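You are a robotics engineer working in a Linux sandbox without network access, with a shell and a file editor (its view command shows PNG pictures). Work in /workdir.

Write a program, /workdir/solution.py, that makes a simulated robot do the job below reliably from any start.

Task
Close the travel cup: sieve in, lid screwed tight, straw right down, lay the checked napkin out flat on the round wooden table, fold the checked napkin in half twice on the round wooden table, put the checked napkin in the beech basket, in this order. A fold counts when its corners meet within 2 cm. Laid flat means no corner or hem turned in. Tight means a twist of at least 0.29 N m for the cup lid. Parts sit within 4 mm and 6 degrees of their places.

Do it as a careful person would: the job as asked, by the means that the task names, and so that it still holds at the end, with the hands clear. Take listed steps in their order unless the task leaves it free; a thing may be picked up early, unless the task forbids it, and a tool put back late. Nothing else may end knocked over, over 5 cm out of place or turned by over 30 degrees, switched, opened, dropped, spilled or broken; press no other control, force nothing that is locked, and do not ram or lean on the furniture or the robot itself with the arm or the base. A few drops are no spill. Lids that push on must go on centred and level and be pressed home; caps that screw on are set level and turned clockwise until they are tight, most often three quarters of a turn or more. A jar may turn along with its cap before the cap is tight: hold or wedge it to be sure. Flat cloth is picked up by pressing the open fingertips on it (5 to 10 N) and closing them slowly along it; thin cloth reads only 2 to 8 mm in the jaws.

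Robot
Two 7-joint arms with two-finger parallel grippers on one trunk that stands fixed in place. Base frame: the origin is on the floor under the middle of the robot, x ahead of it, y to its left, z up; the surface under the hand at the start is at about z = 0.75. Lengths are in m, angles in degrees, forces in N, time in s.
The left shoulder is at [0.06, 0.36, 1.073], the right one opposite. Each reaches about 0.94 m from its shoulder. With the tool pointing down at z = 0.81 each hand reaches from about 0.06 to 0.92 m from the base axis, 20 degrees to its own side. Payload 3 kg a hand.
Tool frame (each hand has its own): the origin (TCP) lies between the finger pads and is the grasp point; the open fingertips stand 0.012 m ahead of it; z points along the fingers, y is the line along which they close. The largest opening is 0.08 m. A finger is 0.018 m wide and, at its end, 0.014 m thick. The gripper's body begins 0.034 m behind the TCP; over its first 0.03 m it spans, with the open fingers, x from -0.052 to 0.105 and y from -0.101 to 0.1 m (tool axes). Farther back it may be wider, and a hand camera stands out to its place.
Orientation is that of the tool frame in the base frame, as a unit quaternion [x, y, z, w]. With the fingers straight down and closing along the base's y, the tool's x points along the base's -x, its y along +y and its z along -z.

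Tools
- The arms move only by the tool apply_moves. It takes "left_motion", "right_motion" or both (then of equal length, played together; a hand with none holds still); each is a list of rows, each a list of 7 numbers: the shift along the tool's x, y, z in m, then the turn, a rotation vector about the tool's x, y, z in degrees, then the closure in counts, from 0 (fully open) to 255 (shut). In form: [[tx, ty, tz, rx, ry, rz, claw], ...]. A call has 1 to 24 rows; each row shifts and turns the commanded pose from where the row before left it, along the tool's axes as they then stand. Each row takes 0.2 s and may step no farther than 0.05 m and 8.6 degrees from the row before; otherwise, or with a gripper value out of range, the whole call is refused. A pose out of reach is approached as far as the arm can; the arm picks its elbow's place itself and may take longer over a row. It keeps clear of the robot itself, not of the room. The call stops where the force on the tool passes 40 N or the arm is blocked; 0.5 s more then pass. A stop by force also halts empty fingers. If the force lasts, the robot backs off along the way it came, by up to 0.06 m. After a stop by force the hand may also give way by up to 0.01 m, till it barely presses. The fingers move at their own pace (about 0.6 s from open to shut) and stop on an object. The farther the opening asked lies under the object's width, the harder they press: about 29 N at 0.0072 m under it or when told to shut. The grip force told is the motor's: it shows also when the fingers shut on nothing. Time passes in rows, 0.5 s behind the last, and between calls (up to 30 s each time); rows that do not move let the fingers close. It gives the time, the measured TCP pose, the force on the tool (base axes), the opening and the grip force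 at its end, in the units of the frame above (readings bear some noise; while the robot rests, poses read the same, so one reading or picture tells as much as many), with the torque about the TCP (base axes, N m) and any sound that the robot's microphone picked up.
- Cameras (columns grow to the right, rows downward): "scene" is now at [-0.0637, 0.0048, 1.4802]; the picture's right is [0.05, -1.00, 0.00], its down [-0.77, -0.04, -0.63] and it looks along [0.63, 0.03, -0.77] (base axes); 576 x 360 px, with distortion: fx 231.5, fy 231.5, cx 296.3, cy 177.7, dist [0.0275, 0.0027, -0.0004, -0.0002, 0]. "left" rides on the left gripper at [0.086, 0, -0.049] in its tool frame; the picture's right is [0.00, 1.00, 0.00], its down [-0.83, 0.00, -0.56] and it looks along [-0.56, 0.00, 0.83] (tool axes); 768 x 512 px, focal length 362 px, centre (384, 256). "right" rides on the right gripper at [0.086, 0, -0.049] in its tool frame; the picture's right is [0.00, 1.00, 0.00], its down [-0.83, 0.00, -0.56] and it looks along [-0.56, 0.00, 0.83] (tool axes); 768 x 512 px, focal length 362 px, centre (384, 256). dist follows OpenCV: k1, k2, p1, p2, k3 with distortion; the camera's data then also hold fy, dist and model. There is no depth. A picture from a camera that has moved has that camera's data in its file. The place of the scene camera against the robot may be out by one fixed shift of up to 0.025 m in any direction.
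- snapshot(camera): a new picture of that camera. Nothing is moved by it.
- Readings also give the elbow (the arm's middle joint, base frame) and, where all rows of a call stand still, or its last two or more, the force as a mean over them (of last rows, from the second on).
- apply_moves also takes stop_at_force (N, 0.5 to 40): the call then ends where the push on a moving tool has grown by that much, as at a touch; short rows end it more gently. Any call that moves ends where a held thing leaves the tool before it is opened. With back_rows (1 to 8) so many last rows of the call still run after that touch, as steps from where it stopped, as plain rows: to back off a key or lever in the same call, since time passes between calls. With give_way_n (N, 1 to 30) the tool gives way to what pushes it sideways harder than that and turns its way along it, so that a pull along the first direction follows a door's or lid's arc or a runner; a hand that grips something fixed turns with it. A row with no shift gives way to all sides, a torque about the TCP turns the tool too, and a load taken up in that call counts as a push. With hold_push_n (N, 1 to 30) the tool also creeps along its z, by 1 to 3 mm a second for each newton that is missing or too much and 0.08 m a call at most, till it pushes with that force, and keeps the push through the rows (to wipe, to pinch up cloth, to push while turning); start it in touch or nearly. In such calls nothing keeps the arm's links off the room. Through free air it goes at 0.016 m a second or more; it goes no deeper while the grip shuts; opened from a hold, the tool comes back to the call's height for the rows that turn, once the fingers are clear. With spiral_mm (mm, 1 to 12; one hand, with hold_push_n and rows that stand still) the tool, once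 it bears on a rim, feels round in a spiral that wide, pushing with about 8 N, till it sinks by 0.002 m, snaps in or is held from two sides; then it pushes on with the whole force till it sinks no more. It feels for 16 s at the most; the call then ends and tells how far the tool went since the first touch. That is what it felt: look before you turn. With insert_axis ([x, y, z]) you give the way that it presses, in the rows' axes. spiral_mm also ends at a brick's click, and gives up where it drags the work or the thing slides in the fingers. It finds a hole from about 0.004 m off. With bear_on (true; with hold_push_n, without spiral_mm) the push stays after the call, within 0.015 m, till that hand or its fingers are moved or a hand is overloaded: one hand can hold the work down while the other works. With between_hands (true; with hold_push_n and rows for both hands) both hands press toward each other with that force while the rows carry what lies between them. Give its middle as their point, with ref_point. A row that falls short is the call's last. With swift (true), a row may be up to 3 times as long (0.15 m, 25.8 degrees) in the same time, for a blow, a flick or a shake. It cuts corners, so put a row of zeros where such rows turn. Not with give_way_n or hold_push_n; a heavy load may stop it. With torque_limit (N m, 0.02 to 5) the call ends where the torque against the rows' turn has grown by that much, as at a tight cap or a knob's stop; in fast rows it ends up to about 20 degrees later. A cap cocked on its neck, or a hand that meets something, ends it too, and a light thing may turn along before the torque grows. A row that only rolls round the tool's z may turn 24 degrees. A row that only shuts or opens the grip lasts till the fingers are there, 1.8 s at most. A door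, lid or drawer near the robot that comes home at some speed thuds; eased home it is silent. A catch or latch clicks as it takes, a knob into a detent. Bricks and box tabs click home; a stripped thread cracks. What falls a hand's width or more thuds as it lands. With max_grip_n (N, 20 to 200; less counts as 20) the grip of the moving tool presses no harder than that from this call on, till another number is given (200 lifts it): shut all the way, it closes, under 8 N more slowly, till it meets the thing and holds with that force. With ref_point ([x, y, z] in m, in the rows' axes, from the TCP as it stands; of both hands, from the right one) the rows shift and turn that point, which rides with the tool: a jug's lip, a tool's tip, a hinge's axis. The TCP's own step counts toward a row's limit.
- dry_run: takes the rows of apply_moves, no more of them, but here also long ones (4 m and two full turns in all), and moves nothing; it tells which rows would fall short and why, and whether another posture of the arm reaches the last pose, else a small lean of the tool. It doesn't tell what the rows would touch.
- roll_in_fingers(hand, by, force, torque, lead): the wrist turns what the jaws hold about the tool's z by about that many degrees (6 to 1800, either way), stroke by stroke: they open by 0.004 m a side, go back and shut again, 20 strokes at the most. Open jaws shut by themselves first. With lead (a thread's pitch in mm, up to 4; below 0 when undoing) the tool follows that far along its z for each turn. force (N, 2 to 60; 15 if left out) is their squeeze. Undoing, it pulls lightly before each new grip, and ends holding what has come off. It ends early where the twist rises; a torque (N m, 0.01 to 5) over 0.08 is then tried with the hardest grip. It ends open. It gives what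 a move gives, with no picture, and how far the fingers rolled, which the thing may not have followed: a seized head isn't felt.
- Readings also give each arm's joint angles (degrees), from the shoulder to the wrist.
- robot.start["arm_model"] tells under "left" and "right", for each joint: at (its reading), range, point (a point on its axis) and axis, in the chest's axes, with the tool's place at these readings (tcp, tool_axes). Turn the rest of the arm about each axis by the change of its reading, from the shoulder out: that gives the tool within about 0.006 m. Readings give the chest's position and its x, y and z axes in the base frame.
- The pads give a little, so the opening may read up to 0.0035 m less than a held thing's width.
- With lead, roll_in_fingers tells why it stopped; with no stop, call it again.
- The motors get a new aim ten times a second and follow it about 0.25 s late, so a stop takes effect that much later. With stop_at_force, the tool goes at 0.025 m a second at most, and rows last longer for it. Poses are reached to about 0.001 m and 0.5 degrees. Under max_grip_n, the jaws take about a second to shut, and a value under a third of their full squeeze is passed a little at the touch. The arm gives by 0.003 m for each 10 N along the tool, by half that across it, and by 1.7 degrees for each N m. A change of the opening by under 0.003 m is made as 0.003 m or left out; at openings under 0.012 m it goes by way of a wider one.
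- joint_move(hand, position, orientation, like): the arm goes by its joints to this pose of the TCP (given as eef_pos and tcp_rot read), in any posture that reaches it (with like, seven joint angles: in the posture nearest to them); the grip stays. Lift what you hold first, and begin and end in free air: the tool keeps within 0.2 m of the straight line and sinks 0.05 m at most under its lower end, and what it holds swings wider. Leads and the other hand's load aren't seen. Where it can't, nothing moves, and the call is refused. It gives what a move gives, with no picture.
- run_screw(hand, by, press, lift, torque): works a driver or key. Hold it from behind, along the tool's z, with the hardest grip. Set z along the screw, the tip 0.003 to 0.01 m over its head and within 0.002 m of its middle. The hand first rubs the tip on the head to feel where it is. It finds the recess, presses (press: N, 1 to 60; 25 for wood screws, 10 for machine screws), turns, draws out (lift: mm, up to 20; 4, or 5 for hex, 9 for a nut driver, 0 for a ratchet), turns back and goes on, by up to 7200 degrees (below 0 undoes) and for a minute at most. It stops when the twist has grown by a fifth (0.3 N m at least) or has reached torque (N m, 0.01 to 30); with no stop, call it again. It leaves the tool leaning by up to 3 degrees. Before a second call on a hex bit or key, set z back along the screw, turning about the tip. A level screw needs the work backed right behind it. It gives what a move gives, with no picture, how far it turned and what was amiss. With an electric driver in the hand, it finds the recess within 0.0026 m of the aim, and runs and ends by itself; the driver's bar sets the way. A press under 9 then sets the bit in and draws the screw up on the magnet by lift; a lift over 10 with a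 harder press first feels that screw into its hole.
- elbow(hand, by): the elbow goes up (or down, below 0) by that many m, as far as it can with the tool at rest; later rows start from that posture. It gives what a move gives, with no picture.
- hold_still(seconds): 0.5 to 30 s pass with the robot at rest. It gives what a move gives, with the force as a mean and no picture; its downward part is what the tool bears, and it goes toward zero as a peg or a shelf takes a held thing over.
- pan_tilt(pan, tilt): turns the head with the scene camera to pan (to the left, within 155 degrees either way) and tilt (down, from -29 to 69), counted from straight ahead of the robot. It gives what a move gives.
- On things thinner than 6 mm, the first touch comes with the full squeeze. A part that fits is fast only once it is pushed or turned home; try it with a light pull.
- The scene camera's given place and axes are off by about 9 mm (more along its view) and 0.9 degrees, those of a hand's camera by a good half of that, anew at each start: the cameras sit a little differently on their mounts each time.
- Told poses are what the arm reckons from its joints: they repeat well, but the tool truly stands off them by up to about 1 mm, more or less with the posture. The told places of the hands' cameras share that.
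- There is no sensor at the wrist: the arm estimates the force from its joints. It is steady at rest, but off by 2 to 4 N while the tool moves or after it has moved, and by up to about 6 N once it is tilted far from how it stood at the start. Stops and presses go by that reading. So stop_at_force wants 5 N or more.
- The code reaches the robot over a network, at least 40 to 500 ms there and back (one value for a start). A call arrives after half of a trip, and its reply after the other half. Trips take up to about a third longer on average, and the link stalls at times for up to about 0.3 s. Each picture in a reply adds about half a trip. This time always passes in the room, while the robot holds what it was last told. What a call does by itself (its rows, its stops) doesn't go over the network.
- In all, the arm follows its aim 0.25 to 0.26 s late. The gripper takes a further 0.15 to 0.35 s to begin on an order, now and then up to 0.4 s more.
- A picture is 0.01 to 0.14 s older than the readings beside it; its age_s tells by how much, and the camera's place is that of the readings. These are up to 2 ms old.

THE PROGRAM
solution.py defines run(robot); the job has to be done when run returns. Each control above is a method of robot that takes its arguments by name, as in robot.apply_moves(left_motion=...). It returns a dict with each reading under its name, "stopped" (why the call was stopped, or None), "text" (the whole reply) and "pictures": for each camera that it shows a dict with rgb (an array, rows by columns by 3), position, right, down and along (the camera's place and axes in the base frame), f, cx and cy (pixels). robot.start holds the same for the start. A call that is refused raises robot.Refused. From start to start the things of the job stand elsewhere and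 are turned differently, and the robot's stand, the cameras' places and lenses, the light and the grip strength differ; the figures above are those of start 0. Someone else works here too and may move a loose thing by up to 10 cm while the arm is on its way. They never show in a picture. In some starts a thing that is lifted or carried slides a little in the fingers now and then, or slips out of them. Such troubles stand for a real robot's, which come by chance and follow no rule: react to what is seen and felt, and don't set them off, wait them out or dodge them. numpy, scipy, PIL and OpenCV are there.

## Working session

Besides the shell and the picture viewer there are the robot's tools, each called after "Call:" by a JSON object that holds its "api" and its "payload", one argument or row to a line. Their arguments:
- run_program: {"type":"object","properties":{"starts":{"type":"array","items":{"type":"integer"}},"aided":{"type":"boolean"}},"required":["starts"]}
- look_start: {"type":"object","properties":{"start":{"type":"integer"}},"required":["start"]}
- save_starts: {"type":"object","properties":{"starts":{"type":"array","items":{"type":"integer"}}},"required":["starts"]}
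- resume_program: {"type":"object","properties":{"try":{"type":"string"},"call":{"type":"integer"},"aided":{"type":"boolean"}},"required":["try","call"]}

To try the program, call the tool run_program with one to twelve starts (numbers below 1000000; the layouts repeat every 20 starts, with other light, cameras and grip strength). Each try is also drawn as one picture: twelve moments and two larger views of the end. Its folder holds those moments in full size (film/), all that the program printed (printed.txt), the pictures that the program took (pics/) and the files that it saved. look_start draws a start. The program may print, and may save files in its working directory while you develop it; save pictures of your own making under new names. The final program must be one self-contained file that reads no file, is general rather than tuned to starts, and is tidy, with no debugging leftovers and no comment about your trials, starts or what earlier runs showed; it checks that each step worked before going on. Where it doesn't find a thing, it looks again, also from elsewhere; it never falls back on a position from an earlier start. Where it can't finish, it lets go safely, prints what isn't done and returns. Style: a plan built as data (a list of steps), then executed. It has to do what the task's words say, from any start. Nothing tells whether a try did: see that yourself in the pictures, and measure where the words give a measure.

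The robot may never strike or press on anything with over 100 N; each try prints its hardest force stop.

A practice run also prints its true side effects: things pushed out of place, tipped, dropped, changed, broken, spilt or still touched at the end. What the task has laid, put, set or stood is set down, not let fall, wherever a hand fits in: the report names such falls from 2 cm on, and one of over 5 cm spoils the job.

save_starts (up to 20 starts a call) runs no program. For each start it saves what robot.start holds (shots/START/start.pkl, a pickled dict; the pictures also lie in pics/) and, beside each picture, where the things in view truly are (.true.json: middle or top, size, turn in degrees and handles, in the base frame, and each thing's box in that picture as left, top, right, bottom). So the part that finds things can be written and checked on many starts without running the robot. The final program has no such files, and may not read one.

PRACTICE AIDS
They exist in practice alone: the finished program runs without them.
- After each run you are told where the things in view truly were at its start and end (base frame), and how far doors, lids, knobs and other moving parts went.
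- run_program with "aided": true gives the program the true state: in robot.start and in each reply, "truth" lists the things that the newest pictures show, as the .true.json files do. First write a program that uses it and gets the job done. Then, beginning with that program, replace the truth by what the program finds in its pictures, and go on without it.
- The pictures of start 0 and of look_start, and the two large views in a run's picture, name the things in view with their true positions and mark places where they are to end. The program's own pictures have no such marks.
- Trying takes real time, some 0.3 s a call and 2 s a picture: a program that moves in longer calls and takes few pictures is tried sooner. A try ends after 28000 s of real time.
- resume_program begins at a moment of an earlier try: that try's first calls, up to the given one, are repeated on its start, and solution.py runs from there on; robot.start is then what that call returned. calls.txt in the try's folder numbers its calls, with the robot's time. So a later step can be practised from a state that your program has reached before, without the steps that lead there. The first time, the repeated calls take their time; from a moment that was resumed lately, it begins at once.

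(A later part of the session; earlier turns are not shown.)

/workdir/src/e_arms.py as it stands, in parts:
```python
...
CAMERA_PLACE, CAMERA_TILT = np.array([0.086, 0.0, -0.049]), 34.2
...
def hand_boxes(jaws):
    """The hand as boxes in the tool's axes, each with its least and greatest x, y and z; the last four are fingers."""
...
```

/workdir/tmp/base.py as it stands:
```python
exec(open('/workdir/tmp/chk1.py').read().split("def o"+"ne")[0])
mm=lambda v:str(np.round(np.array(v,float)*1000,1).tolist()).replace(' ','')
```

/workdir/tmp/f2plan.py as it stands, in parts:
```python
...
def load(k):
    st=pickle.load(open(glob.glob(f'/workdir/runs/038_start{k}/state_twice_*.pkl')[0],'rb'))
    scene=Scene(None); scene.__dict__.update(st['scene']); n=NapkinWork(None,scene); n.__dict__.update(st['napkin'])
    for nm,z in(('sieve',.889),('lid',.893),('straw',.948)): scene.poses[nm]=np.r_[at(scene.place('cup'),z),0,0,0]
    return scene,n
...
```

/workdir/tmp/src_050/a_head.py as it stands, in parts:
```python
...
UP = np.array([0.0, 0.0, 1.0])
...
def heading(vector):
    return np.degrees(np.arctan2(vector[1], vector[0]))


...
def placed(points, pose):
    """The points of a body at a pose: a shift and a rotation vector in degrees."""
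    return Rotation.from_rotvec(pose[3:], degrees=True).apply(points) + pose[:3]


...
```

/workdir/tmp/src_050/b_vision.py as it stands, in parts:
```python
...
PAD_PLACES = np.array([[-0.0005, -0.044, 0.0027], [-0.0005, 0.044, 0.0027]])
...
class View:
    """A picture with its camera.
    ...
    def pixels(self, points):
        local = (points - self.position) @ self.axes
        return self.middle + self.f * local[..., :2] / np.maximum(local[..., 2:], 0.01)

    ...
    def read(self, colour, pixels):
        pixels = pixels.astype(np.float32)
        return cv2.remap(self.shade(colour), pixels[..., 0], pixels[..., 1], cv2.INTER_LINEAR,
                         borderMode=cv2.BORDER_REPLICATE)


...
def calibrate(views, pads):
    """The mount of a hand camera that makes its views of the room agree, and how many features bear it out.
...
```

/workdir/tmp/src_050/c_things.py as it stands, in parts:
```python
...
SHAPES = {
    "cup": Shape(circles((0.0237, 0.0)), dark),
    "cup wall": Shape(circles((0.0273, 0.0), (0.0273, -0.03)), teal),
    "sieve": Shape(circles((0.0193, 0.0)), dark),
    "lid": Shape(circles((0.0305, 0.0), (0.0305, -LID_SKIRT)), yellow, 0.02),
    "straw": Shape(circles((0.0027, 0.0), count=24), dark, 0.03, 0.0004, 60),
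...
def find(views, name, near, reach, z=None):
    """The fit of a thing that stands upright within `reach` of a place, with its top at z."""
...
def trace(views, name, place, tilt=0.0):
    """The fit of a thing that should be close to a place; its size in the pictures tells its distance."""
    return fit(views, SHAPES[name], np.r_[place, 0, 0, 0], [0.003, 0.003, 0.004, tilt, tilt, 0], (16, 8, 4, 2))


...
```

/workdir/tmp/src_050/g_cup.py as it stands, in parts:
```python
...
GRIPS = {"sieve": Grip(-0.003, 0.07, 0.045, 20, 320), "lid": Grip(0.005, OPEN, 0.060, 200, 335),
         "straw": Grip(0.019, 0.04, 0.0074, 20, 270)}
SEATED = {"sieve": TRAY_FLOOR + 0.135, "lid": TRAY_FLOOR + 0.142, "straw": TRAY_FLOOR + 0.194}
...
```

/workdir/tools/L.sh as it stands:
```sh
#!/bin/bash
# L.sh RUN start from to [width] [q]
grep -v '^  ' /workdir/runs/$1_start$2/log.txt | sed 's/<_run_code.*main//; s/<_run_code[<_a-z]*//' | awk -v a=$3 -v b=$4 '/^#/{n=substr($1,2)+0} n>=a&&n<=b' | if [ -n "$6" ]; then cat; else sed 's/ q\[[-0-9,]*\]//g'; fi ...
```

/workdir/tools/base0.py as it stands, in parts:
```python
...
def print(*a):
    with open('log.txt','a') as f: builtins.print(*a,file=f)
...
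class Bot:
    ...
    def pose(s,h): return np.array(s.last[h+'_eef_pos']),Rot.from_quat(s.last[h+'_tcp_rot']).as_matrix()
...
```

```bash
cd /workdir; cat > tmp/off.py <<'E'
"""offline helpers for clean runs: pictures by number, mount from the survey pictures"""
exec(open('/workdir/tmp/base.py').read())
def pic(d,n): return load(glob.glob(f'/workdir/runs/{d}/pics/{n:03d}_*.png')[0])
def tool_of(p):
    c=np.stack([p['right'],p['down'],p['along']],1); t=np.radians(CAMERA_TILT)
    loc=np.stack([[0,1,0],[-np.cos(t),0,-np.sin(t)],[-np.sin(t),0,np.cos(t)]],1); A=c@loc.T
    return p['position']-A@CAMERA_PLACE,A
def mount_of(d,hand='right'):
    f=f'/workdir/tmp/mount_{d}_{hand}.npy'
    if os.path.exists(f): return np.load(f)
    fs=sorted(glob.glob(f'/workdir/runs/{d}/pics/*_{hand}.png'))[1:9 if hand=='right' else 6]; P=[load(x) for x in fs]
    o,A=tool_of(P[-1]); m,k=calibrate([View(p) for p in P][::-1],o+PAD_PLACES@A.T); np.save(f,m); return m
def vw(d,n,jaws=.08):
    p=pic(d,n); hand='left' if glob.glob(f'/workdir/runs/{d}/pics/{n:03d}_left.png') else 'right'; o,A=tool_of(p)
    corners=[list(itertools.product(*box.reshape(3,2))) for box in hand_boxes(jaws)]
    return View(p,mount_of(d,hand),(o+np.array(corners)@A.T)[-4:])
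E
cat > tmp/o1.py <<'E'
exec(open('/workdir/tmp/off.py').read())
d='053_start1018'; print(mount_of(d)); ims=[]
for n in (100,118,137,155,172,185):
    v=vw(d,n); P=np.array([.661,-.091,SEATED['sieve']]); f=find([v],'sieve',P,.12,P[2]); t=trace([v],'sieve',f.pose[:3],1.5)
    print(n,mm(f.pose[:3]),f.support,mm(t.pose[:3]),t.pose[3:5],t.support)
    c=v.pixels(P).astype(int); im=cv2.resize(v.rgb[c[1]-65:c[1]+65,c[0]-65:c[0]+65,::-1],None,fx=4,fy=4,interpolation=cv2.INTER_CUBIC)
    for q in v.pixels(placed(SHAPES['sieve'].points,t.pose)): cv2.circle(im,tuple(((q-c+65.5)*4).astype(int).tolist()),1,(0,0,255),-1)
    ims.append(im)
for n in (52,57,61,66,68,71,73,75,78,80,94,113):
    v=vw(d,n,.045); o,A=tool_of(v.picture); t=trace([v],'sieve',o+GRIPS['sieve'].depth*UP,1.5); f=find([v],'cup',np.array([.661,-.091,0]),.15)
    print(n,mm(o),np.round(np.degrees(A[:2,2]),1),mm(t.pose[:3]-o),t.pose[3:5].round(1),t.support,'cup',mm(f.pose[:3]),f.support)
cv2.imwrite('/workdir/tmp/m.png',np.vstack([np.hstack(ims[:3]),np.hstack(ims[3:])]))
E
python3 tmp/o1.py
```

```text
Traceback (most recent call last):
  File "/workdir/tmp/o1.py", line 2, in <module>
    d='053_start1018'; print(mount_of(d)); ims=[]
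                             ~~~~~~~~^^^
  File "<string>", line 10, in mount_of
NameError: name 'os' is not defined. Did you forget to import 'os'?
```

View /workdir/tmp/m.png

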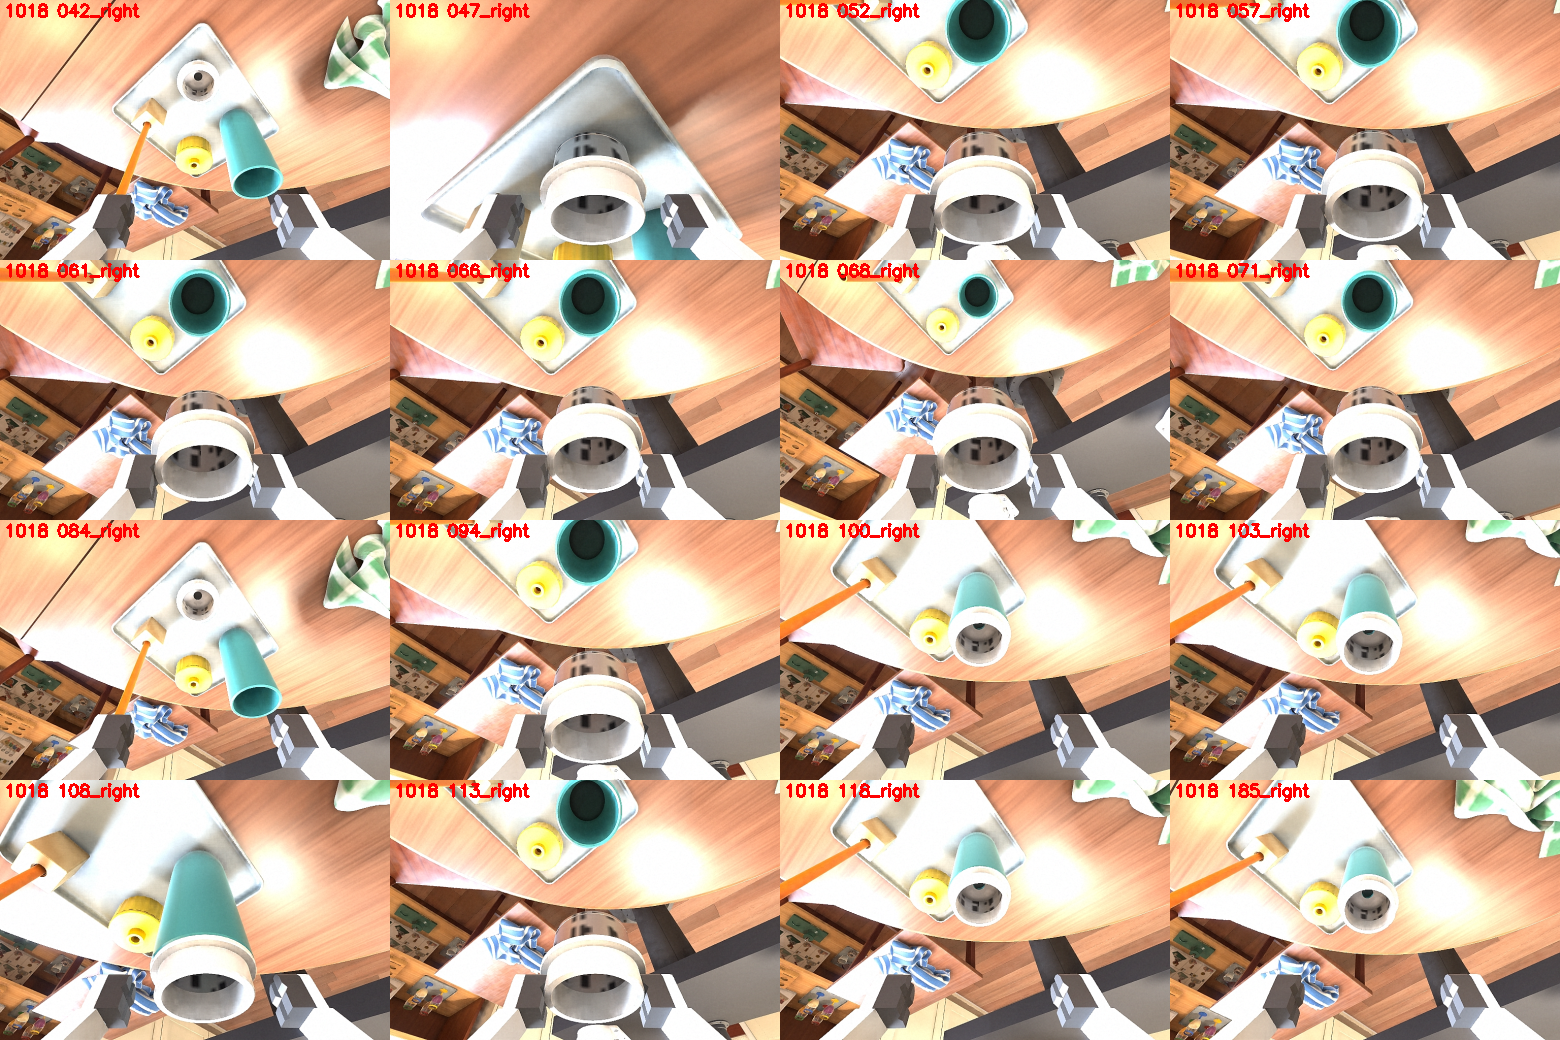

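```bash
cd /workdir; sed -i '2i import os' tmp/off.py; python3 tmp/o1.py
```

```text
Traceback (most recent call last):
  File "/workdir/tmp/o1.py", line 2, in <module>
    d='053_start1018'; print(mount_of(d)); ims=[]
                             ~~~~~~~~^^^
  File "<string>", line 12, in mount_of
NameError: name 'load' is not defined. Did you mean: 'float'?
```

View /workdir/tmp/m.png

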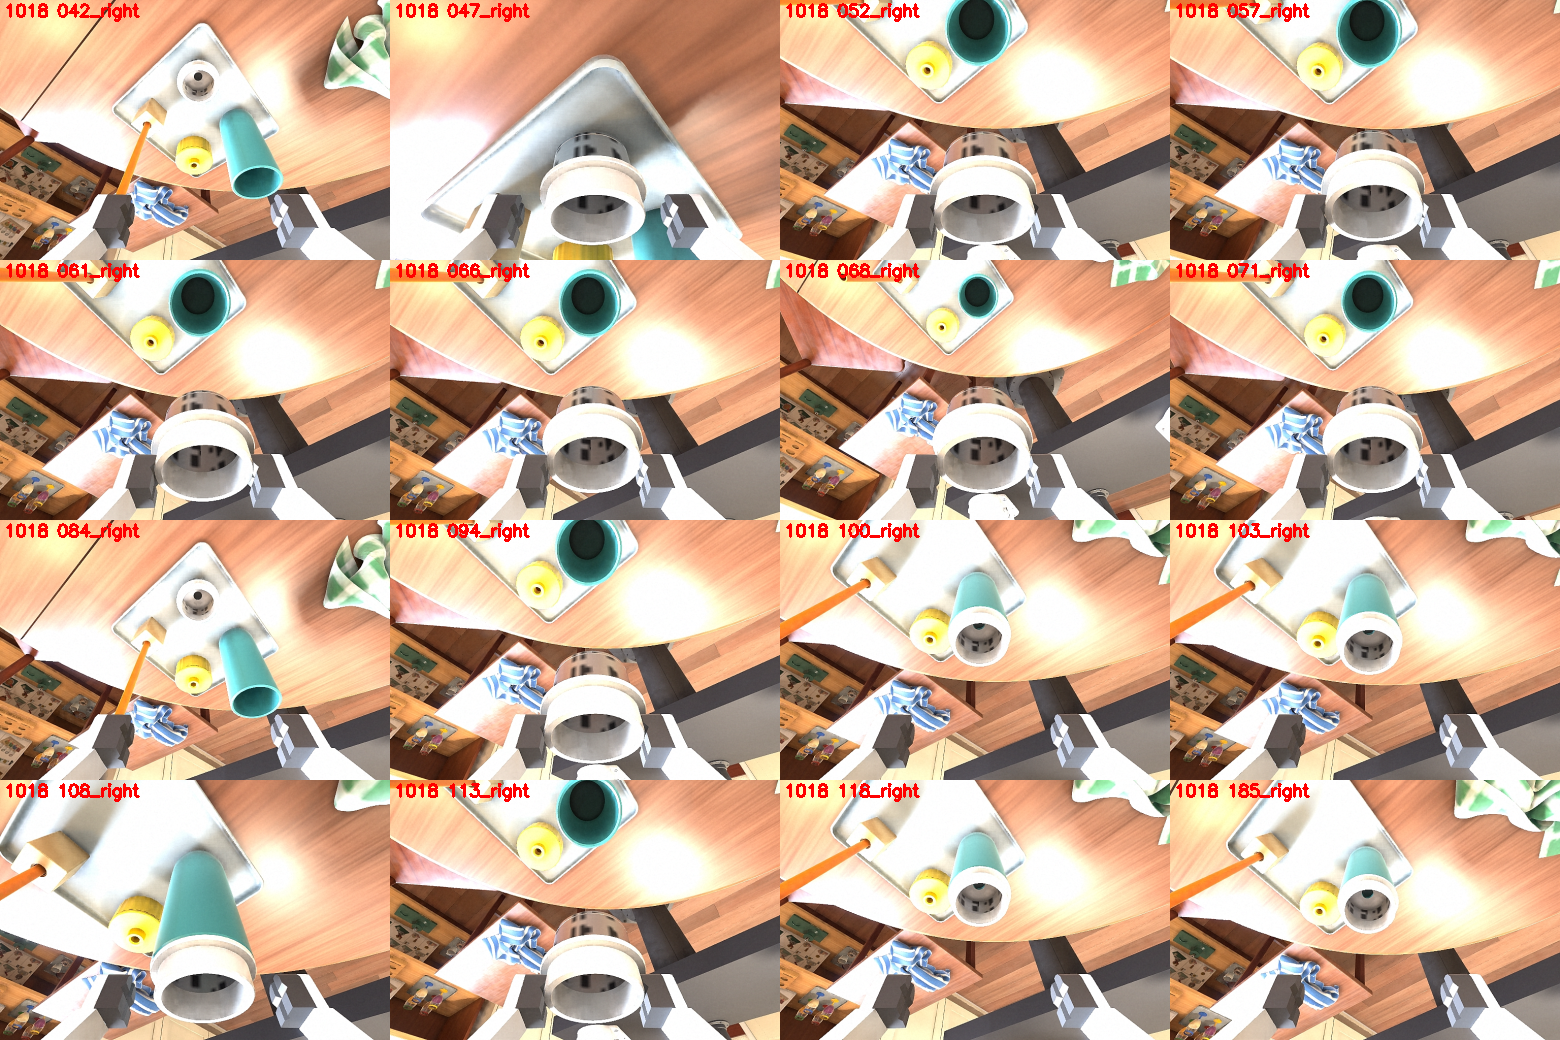

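```bash
cd /workdir; sed -i 's/^def pic(d,n)/sys.path.insert(0,"\/workdir\/tools"); from vis import load\ndef pic(d,n)/' tmp/off.py; python3 tmp/o1.py
```

```text
[-0.0044  0.0004  0.0071 -0.0102  0.0039  0.    ]
100 [660.6,-90.8,889.0] [0.7812] [659.1,-89.1,884.8] [ 5.9854 -0.7024] [0.9062]
118 [661.0,-91.3,889.0] [0.7625] [659.2,-89.3,884.3] [ 6.152  -0.1773] [0.8625]
137 [660.7,-91.2,889.0] [0.7812] [659.3,-89.7,885.2] [ 5.546  -0.3479] [0.8812]
155 [660.8,-90.9,889.0] [0.6312] [658.5,-89.6,881.9] [12.6536 -5.9519] [0.6813]
172 [661.6,-90.2,889.0] [0.5625] [665.5,-91.2,905.4] [-14.3655   2.8923] [0.9065]
185 [661.7,-91.4,889.0] [0.7688] [660.8,-90.2,885.5] [ 6.0943 -2.355 ] [0.8562]
52 [614.3,-52.6,999.7] [-0.1 -0. ] [0.5,-0.5,-1.1] [0.1 0.3] [0.7687] cup [661.8,-91.7,874.0] [0.8074]
57 [616.3,-53.5,1000.9] [-0.1 -0. ] [0.7,-0.7,-4.1] [2.7 3.5] [0.8146] cup [661.7,-91.6,874.0] [0.8041]
61 [615.6,-53.3,1000.7] [ 3.5 -2.6] [0.9,-0.8,-4.1] [ 0.2 -0.1] [0.8289] cup [661.7,-91.6,874.0] [0.9625]
66 [615.9,-53.2,1000.2] [ 3.5 -2.6] [8.8,-4.8,4.5] [-12.    3.8] [0.4375] cup [661.7,-91.6,874.0] [0.9437]
68 [615.7,-53.2,1100.0] [ 3.5 -2.6] [13.5,-6.4,5.7] [-12.6  -5.6] [0.3333] cup [661.9,-91.7,874.0] [1.]
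71 [616.0,-53.3,1020.2] [ 3.5 -2.6] [6.3,-2.6,1.1] [-10.4   1. ] [0.4044] cup [661.8,-91.5,874.0] [1.]
73 [615.5,-53.0,1100.4] [ 3.5 -2.6] [6.0,-3.0,-0.5] [-15.7  -0.6] [0.4118] cup [661.8,-91.4,874.0] [1.]
75 [615.7,-53.0,1020.3] [ 3.5 -2.6] [-0.7,-2.7,-2.5] [-0.2 -0. ] [0.3431] cup [661.6,-91.4,874.0] [1.]
78 [615.9,-53.1,1100.3] [ 3.6 -2.6] [11.0,-5.1,3.5] [-14.   -3.5] [0.315] cup [662.0,-91.6,874.0] [1.]
80 [616.1,-53.5,1020.4] [ 3.6 -2.6] [4.8,-4.8,-1.2] [0.6 6.9] [0.6058] cup [661.7,-91.7,874.0] [1.]
94 [614.1,-53.0,999.8] [-0.   0.2] [0.7,-0.6,-1.5] [-0.  -0.1] [0.7551] cup [661.8,-91.7,874.0] [0.7852]
113 [615.8,-53.9,1000.2] [-0.   0.1] [0.4,-0.4,-1.7] [ 0. -0.] [0.7703] cup [661.7,-91.7,874.0] [0.7047]
```

View /workdir/tmp/m.png

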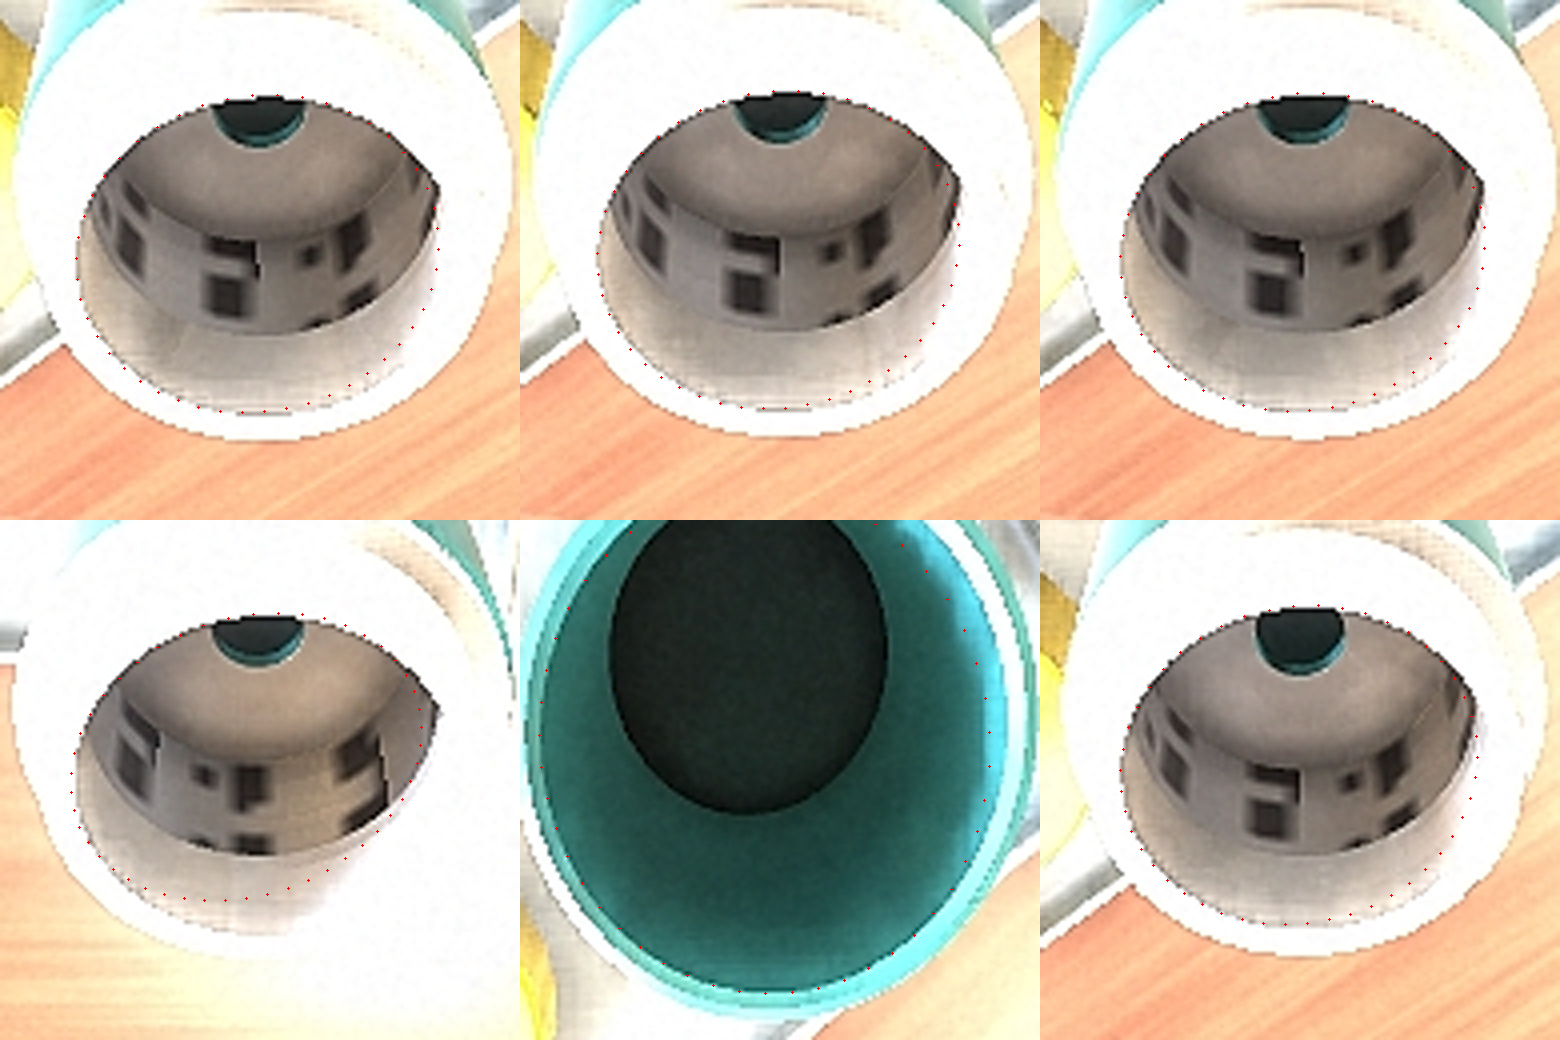

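```bash
cd /workdir; cat > tmp/o2.py <<'E'
exec(open('/workdir/tmp/off.py').read())
d=sys.argv[1]; a,b=int(sys.argv[2]),int(sys.argv[3])
for f in sorted(glob.glob(f'/workdir/runs/{d}/pics/*.png')):
    n=int(f.split('/')[-1][:3])
    if a<=n<=b and 'scene' not in f:
        o,A=tool_of(load(f)); print(n,f[-9:-4],R(o),round(heading(A[:,0])),np.round(np.degrees(np.arcsin(A[:2,2]))).astype(int).tolist(),end=' | ')
E
python3 tmp/o2.py 053_start1013 40 135; echo; echo; python3 tmp/o2.py 053_start1009 225 290; echo; tools/L.sh 047 302 45 125 170 | grep -v "screw_lid r\[" | sed 's/<_run_code//g' | head -75
```

```text
42 right [759, -95, 960] -40 [0, 0] | 44 right [759, -94, 818] -40 [0, 0] | 47 right [760, -94, 796] -40 [0, 0] | 52 right [615, -53, 1000] -40 [0, 0] | 59 right [662, -92, 970] -40 [0, 0] | 61 right [661, -4, 960] -50 [0, 0] | 64 right [663, -5, 809] -50 [0, 0] | 68 right [662, -5, 961] -50 [0, 0] | 70 right [712, -5, 960] -150 [0, 0] | 73 right [712, -6, 810] -150 [0, 0] | 76 right [713, -6, 780] -150 [0, 0] | 81 right [713, -62, 1000] -150 [0, 0] | 87 right [663, -91, 970] -150 [0, 0] | 89 right [662, -93, 960] -25 [0, 0] | 95 right [662, -93, 960] -10 [0, 0] | 97 right [662, -93, 960] -10 [0, 0] | 99 right [662, -93, 960] -10 [0, 0] | 101 right [662, -93, 960] -10 [0, 0] | 104 right [662, -93, 960] -10 [0, 0] | 

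227 right [556, -318, 1021] -180 [-24, 0] | 229 right [570, -318, 1021] -180 [-24, 0] | 231 right [570, -317, 1021] -180 [-24, 0] | 241 right [655, -316, 1090] -179 [-24, 0] | 252 _left [378, -236, 778] 95 [-6, -7] | 254 right [389, -370, 779] -86 [-6, 3] | 256 right [557, -372, 802] -88 [4, 2] | 259 right [583, -388, 768] -94 [4, 0] | 270 right [537, -301, 1021] -180 [-24, 0] | 272 right [638, -320, 1020] -180 [-24, 0] | 274 right [636, -320, 1020] -180 [-24, 0] | 277 right [636, -320, 1020] -180 [-24, 0] | 279 right [636, -320, 1020] -180 [-24, 0] | 
#45 PIC right is_seated cup[611,-141,814] sieve[612,-141,869] straw[711,-56,849] lid[611,-54,774]
STEP set the lid on 45
#46 t101 travel<hover<pick r[611,-54,960] F[0,-1,1] T0.13 w0.0796 g0 
#47 PIC right hover<pick<seat cup[611,-141,814] sieve[612,-141,869] straw[711,-56,849] lid[611,-54,774]
#48 t105 travel<pick<seat r[611,-54,809] F[0,0,-1] T-0.07 w0.0796 g0 
#49 PIC right expect<pick<seat cup[611,-141,814] sieve[612,-141,869] straw[711,-56,849] lid[611,-54,774]
#50 t108 pick<seat r[611,-54,779] F[1,-2,0] T-0.26 w0.0796 g0 
#51 PIC right expect<pick<seat cup[611,-141,814] sieve[612,-141,869] straw[711,-56,849] lid[611,-54,774]
#52 t111 pick<seat r[611,-54,779] F[1,-2,0] T-0.26 w0.0601 g38 
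#53 t113 pick<seat r[611,-54,824] F[0,0,-1] T0.12 w0.0601 g38 
#54 t115 seat r[573,-96,1000] F[3,-2,-2] T-0.03 w0.0601 g38 
#55 PIC right seat cup[611,-141,814] sieve[612,-141,869] straw[711,-56,849] lid[573,-96,995]
#56 t118 seat r[613,-141,928] F[0,-2,0] T0.0 w0.0601 g39 
#57 t120 lower<seat r[613,-140,899] F[0,-1,0] T-0.08 w0.0601 g38 stopped in row 4 (right hand): the force on the tool changed by as much as was asked
#58 t122 seat r[574,-96,1000] F[1,1,0] T-0.08 w0.0601 g38 
#59 PIC right seat cup[611,-141,814] sieve[612,-141,869] straw[711,-56,849] lid[574,-96,995]
#60 t124 seat r[612,-140,927] F[1,-1,-2] T-0.04 w0.0601 g38 
#61 t127 lower<seat r[612,-140,891] F[2,0,-2] T0.04 w0.0601 g38 stopped in row 5 (right hand): the force on the tool changed by as much as was asked
#62 t129 release<seat r[612,-140,891] F[2,0,-3] T0.03 w0.08 g0 
#63 t130 release<seat r[612,-140,970] F[0,-1,0] T0.0 w0.08 g0 
#64 PIC right is_seated cup[612,-140,814] sieve[613,-139,869] straw[711,-56,849] lid[612,-140,886]
STEP screw the lid tight 64
#65 t133 travel<hover<hold_cup r[612,-139,960] F[0,-2,-1] T-0.04 w0.08 g0 
#66 PIC right hover<hold_cup<screw_lid cup[612,-140,814] sieve[613,-139,869] straw[711,-56,849] lid[612,-140,886]
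#68 t140 hold_cup<screw_lid l[470,45,968] F[2,1,0] T0.07 w0.08 g0 
#69 t144 hold_cup<screw_lid l[464,-114,901] F[1,2,0] T-0.23 w0.08 g0 
#70 PIC right expect<hold_cup<screw_lid cup[612,-140,814] sieve[613,-139,869] straw[711,-56,849] lid[612,-140,886]
#71 t146 hold_cup<screw_lid l[503,-122,820] F[0,1,-1] T-0.04 w0.08 g0 
#72 PIC right expect<hold_cup<screw_lid cup[612,-140,814] sieve[613,-139,869] straw[711,-56,849] lid[612,-140,886]
#73 t148 hold_cup<screw_lid l[552,-131,819] F[2,1,1] T-0.2 w0.08 g0 
#74 PIC right expect<hold_cup<screw_lid cup[612,-140,814] sieve[613,-139,869] straw[711,-56,849] lid[612,-140,886]
#75 t152 hold_cup<screw_lid l[613,-139,818] F[1,4,-2] T-0.52 w0.08 g0 
#76 PIC right expect<hold_cup<screw_lid cup[612,-140,814] sieve[613,-139,869] straw[711,-56,849] lid[612,-140,886]
#77 t154 hold_cup<screw_lid l[613,-139,818] F[1,3,-2] T-0.51 w0.0519 g38 
#78 PIC right hold_cup<screw_lid cup[612,-138,814] sieve[613,-139,869] straw[711,-56,849] lid[612,-138,886]
#109 t224 leave_cup<screw_lid l[613,-139,818] F[1,2,0] T-0.28 w0.0798 g0 
#110 t226 leave_cup<screw_lid l[534,-126,818] F[1,3,0] T-0.16 w0.0798 g0 
#111 t228 leave_cup<screw_lid l[476,-115,936] F[2,1,-1] T-0.33 w0.0798 g0 
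#112 PIC right is_lid_tight cup[569,-117,814] sieve[569,-117,869] straw[696,-57,849] lid[569,-117,883]
SAY twist 0.66
STEP put the straw right down 112
#113 t233 travel<hover<pick r[713,-57,984] F[0,0,-1] T-0.1 w0.0399 g0 
#114 PIC right hover<pick<insert_straw cup[569,-117,814] sieve[569,-117,869] straw[696,-57,849] lid[569,-117,883]
#115 t235 travel<hover<pick r[697,-56,984] F[0,-1,-2] T-0.06 w0.0399 g0 
#116 PIC right hover<pick<insert_straw cup[569,-117,814] sieve[569,-117,869] straw[696,-57,849] lid[569,-117,883]
#117 t238 travel<pick<insert_straw r[696,-55,969] F[1,0,1] T0.01 w0.0399 g0 
#118 PIC right expect<pick<insert_straw cup[569,-117,814] sieve[569,-117,869] straw[696,-57,849] lid[569,-117,883]
#119 t242 pick<insert_straw r[696,-56,925] F[1,0,-2] T-0.13 w0.0399 g0 
#120 t245 pick<insert_straw r[696,-56,925] F[1,0,-2] T-0.14 w0.0075 g18 
#121 t247 pick<insert_straw r[696,-56,970] F[-1,-2,-2] T0.07 w0.0075 g18 
#122 t249 insert_straw r[632,-85,1098] F[-1,-1,0] T-0.09 w0.0075 g19 
#123 t251 aim_straw<insert_straw l[433,-92,936] F[-1,2,0] T-0.29 w0.0798 g0 r[568,-115,1098] F[1,0,-2] T-0.21 w0.0075 g19 
#124 PIC left straw_tip<aim_straw<insert_straw cup[569,-117,814] sieve[569,-117,869] straw[568,-116,1022] lid[569,-117,883]
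#125 PIC right straw_tip<aim_straw<insert_straw cup[569,-117,814] sieve[569,-117,869] straw[568,-116,1022] lid[569,-117,883]
```

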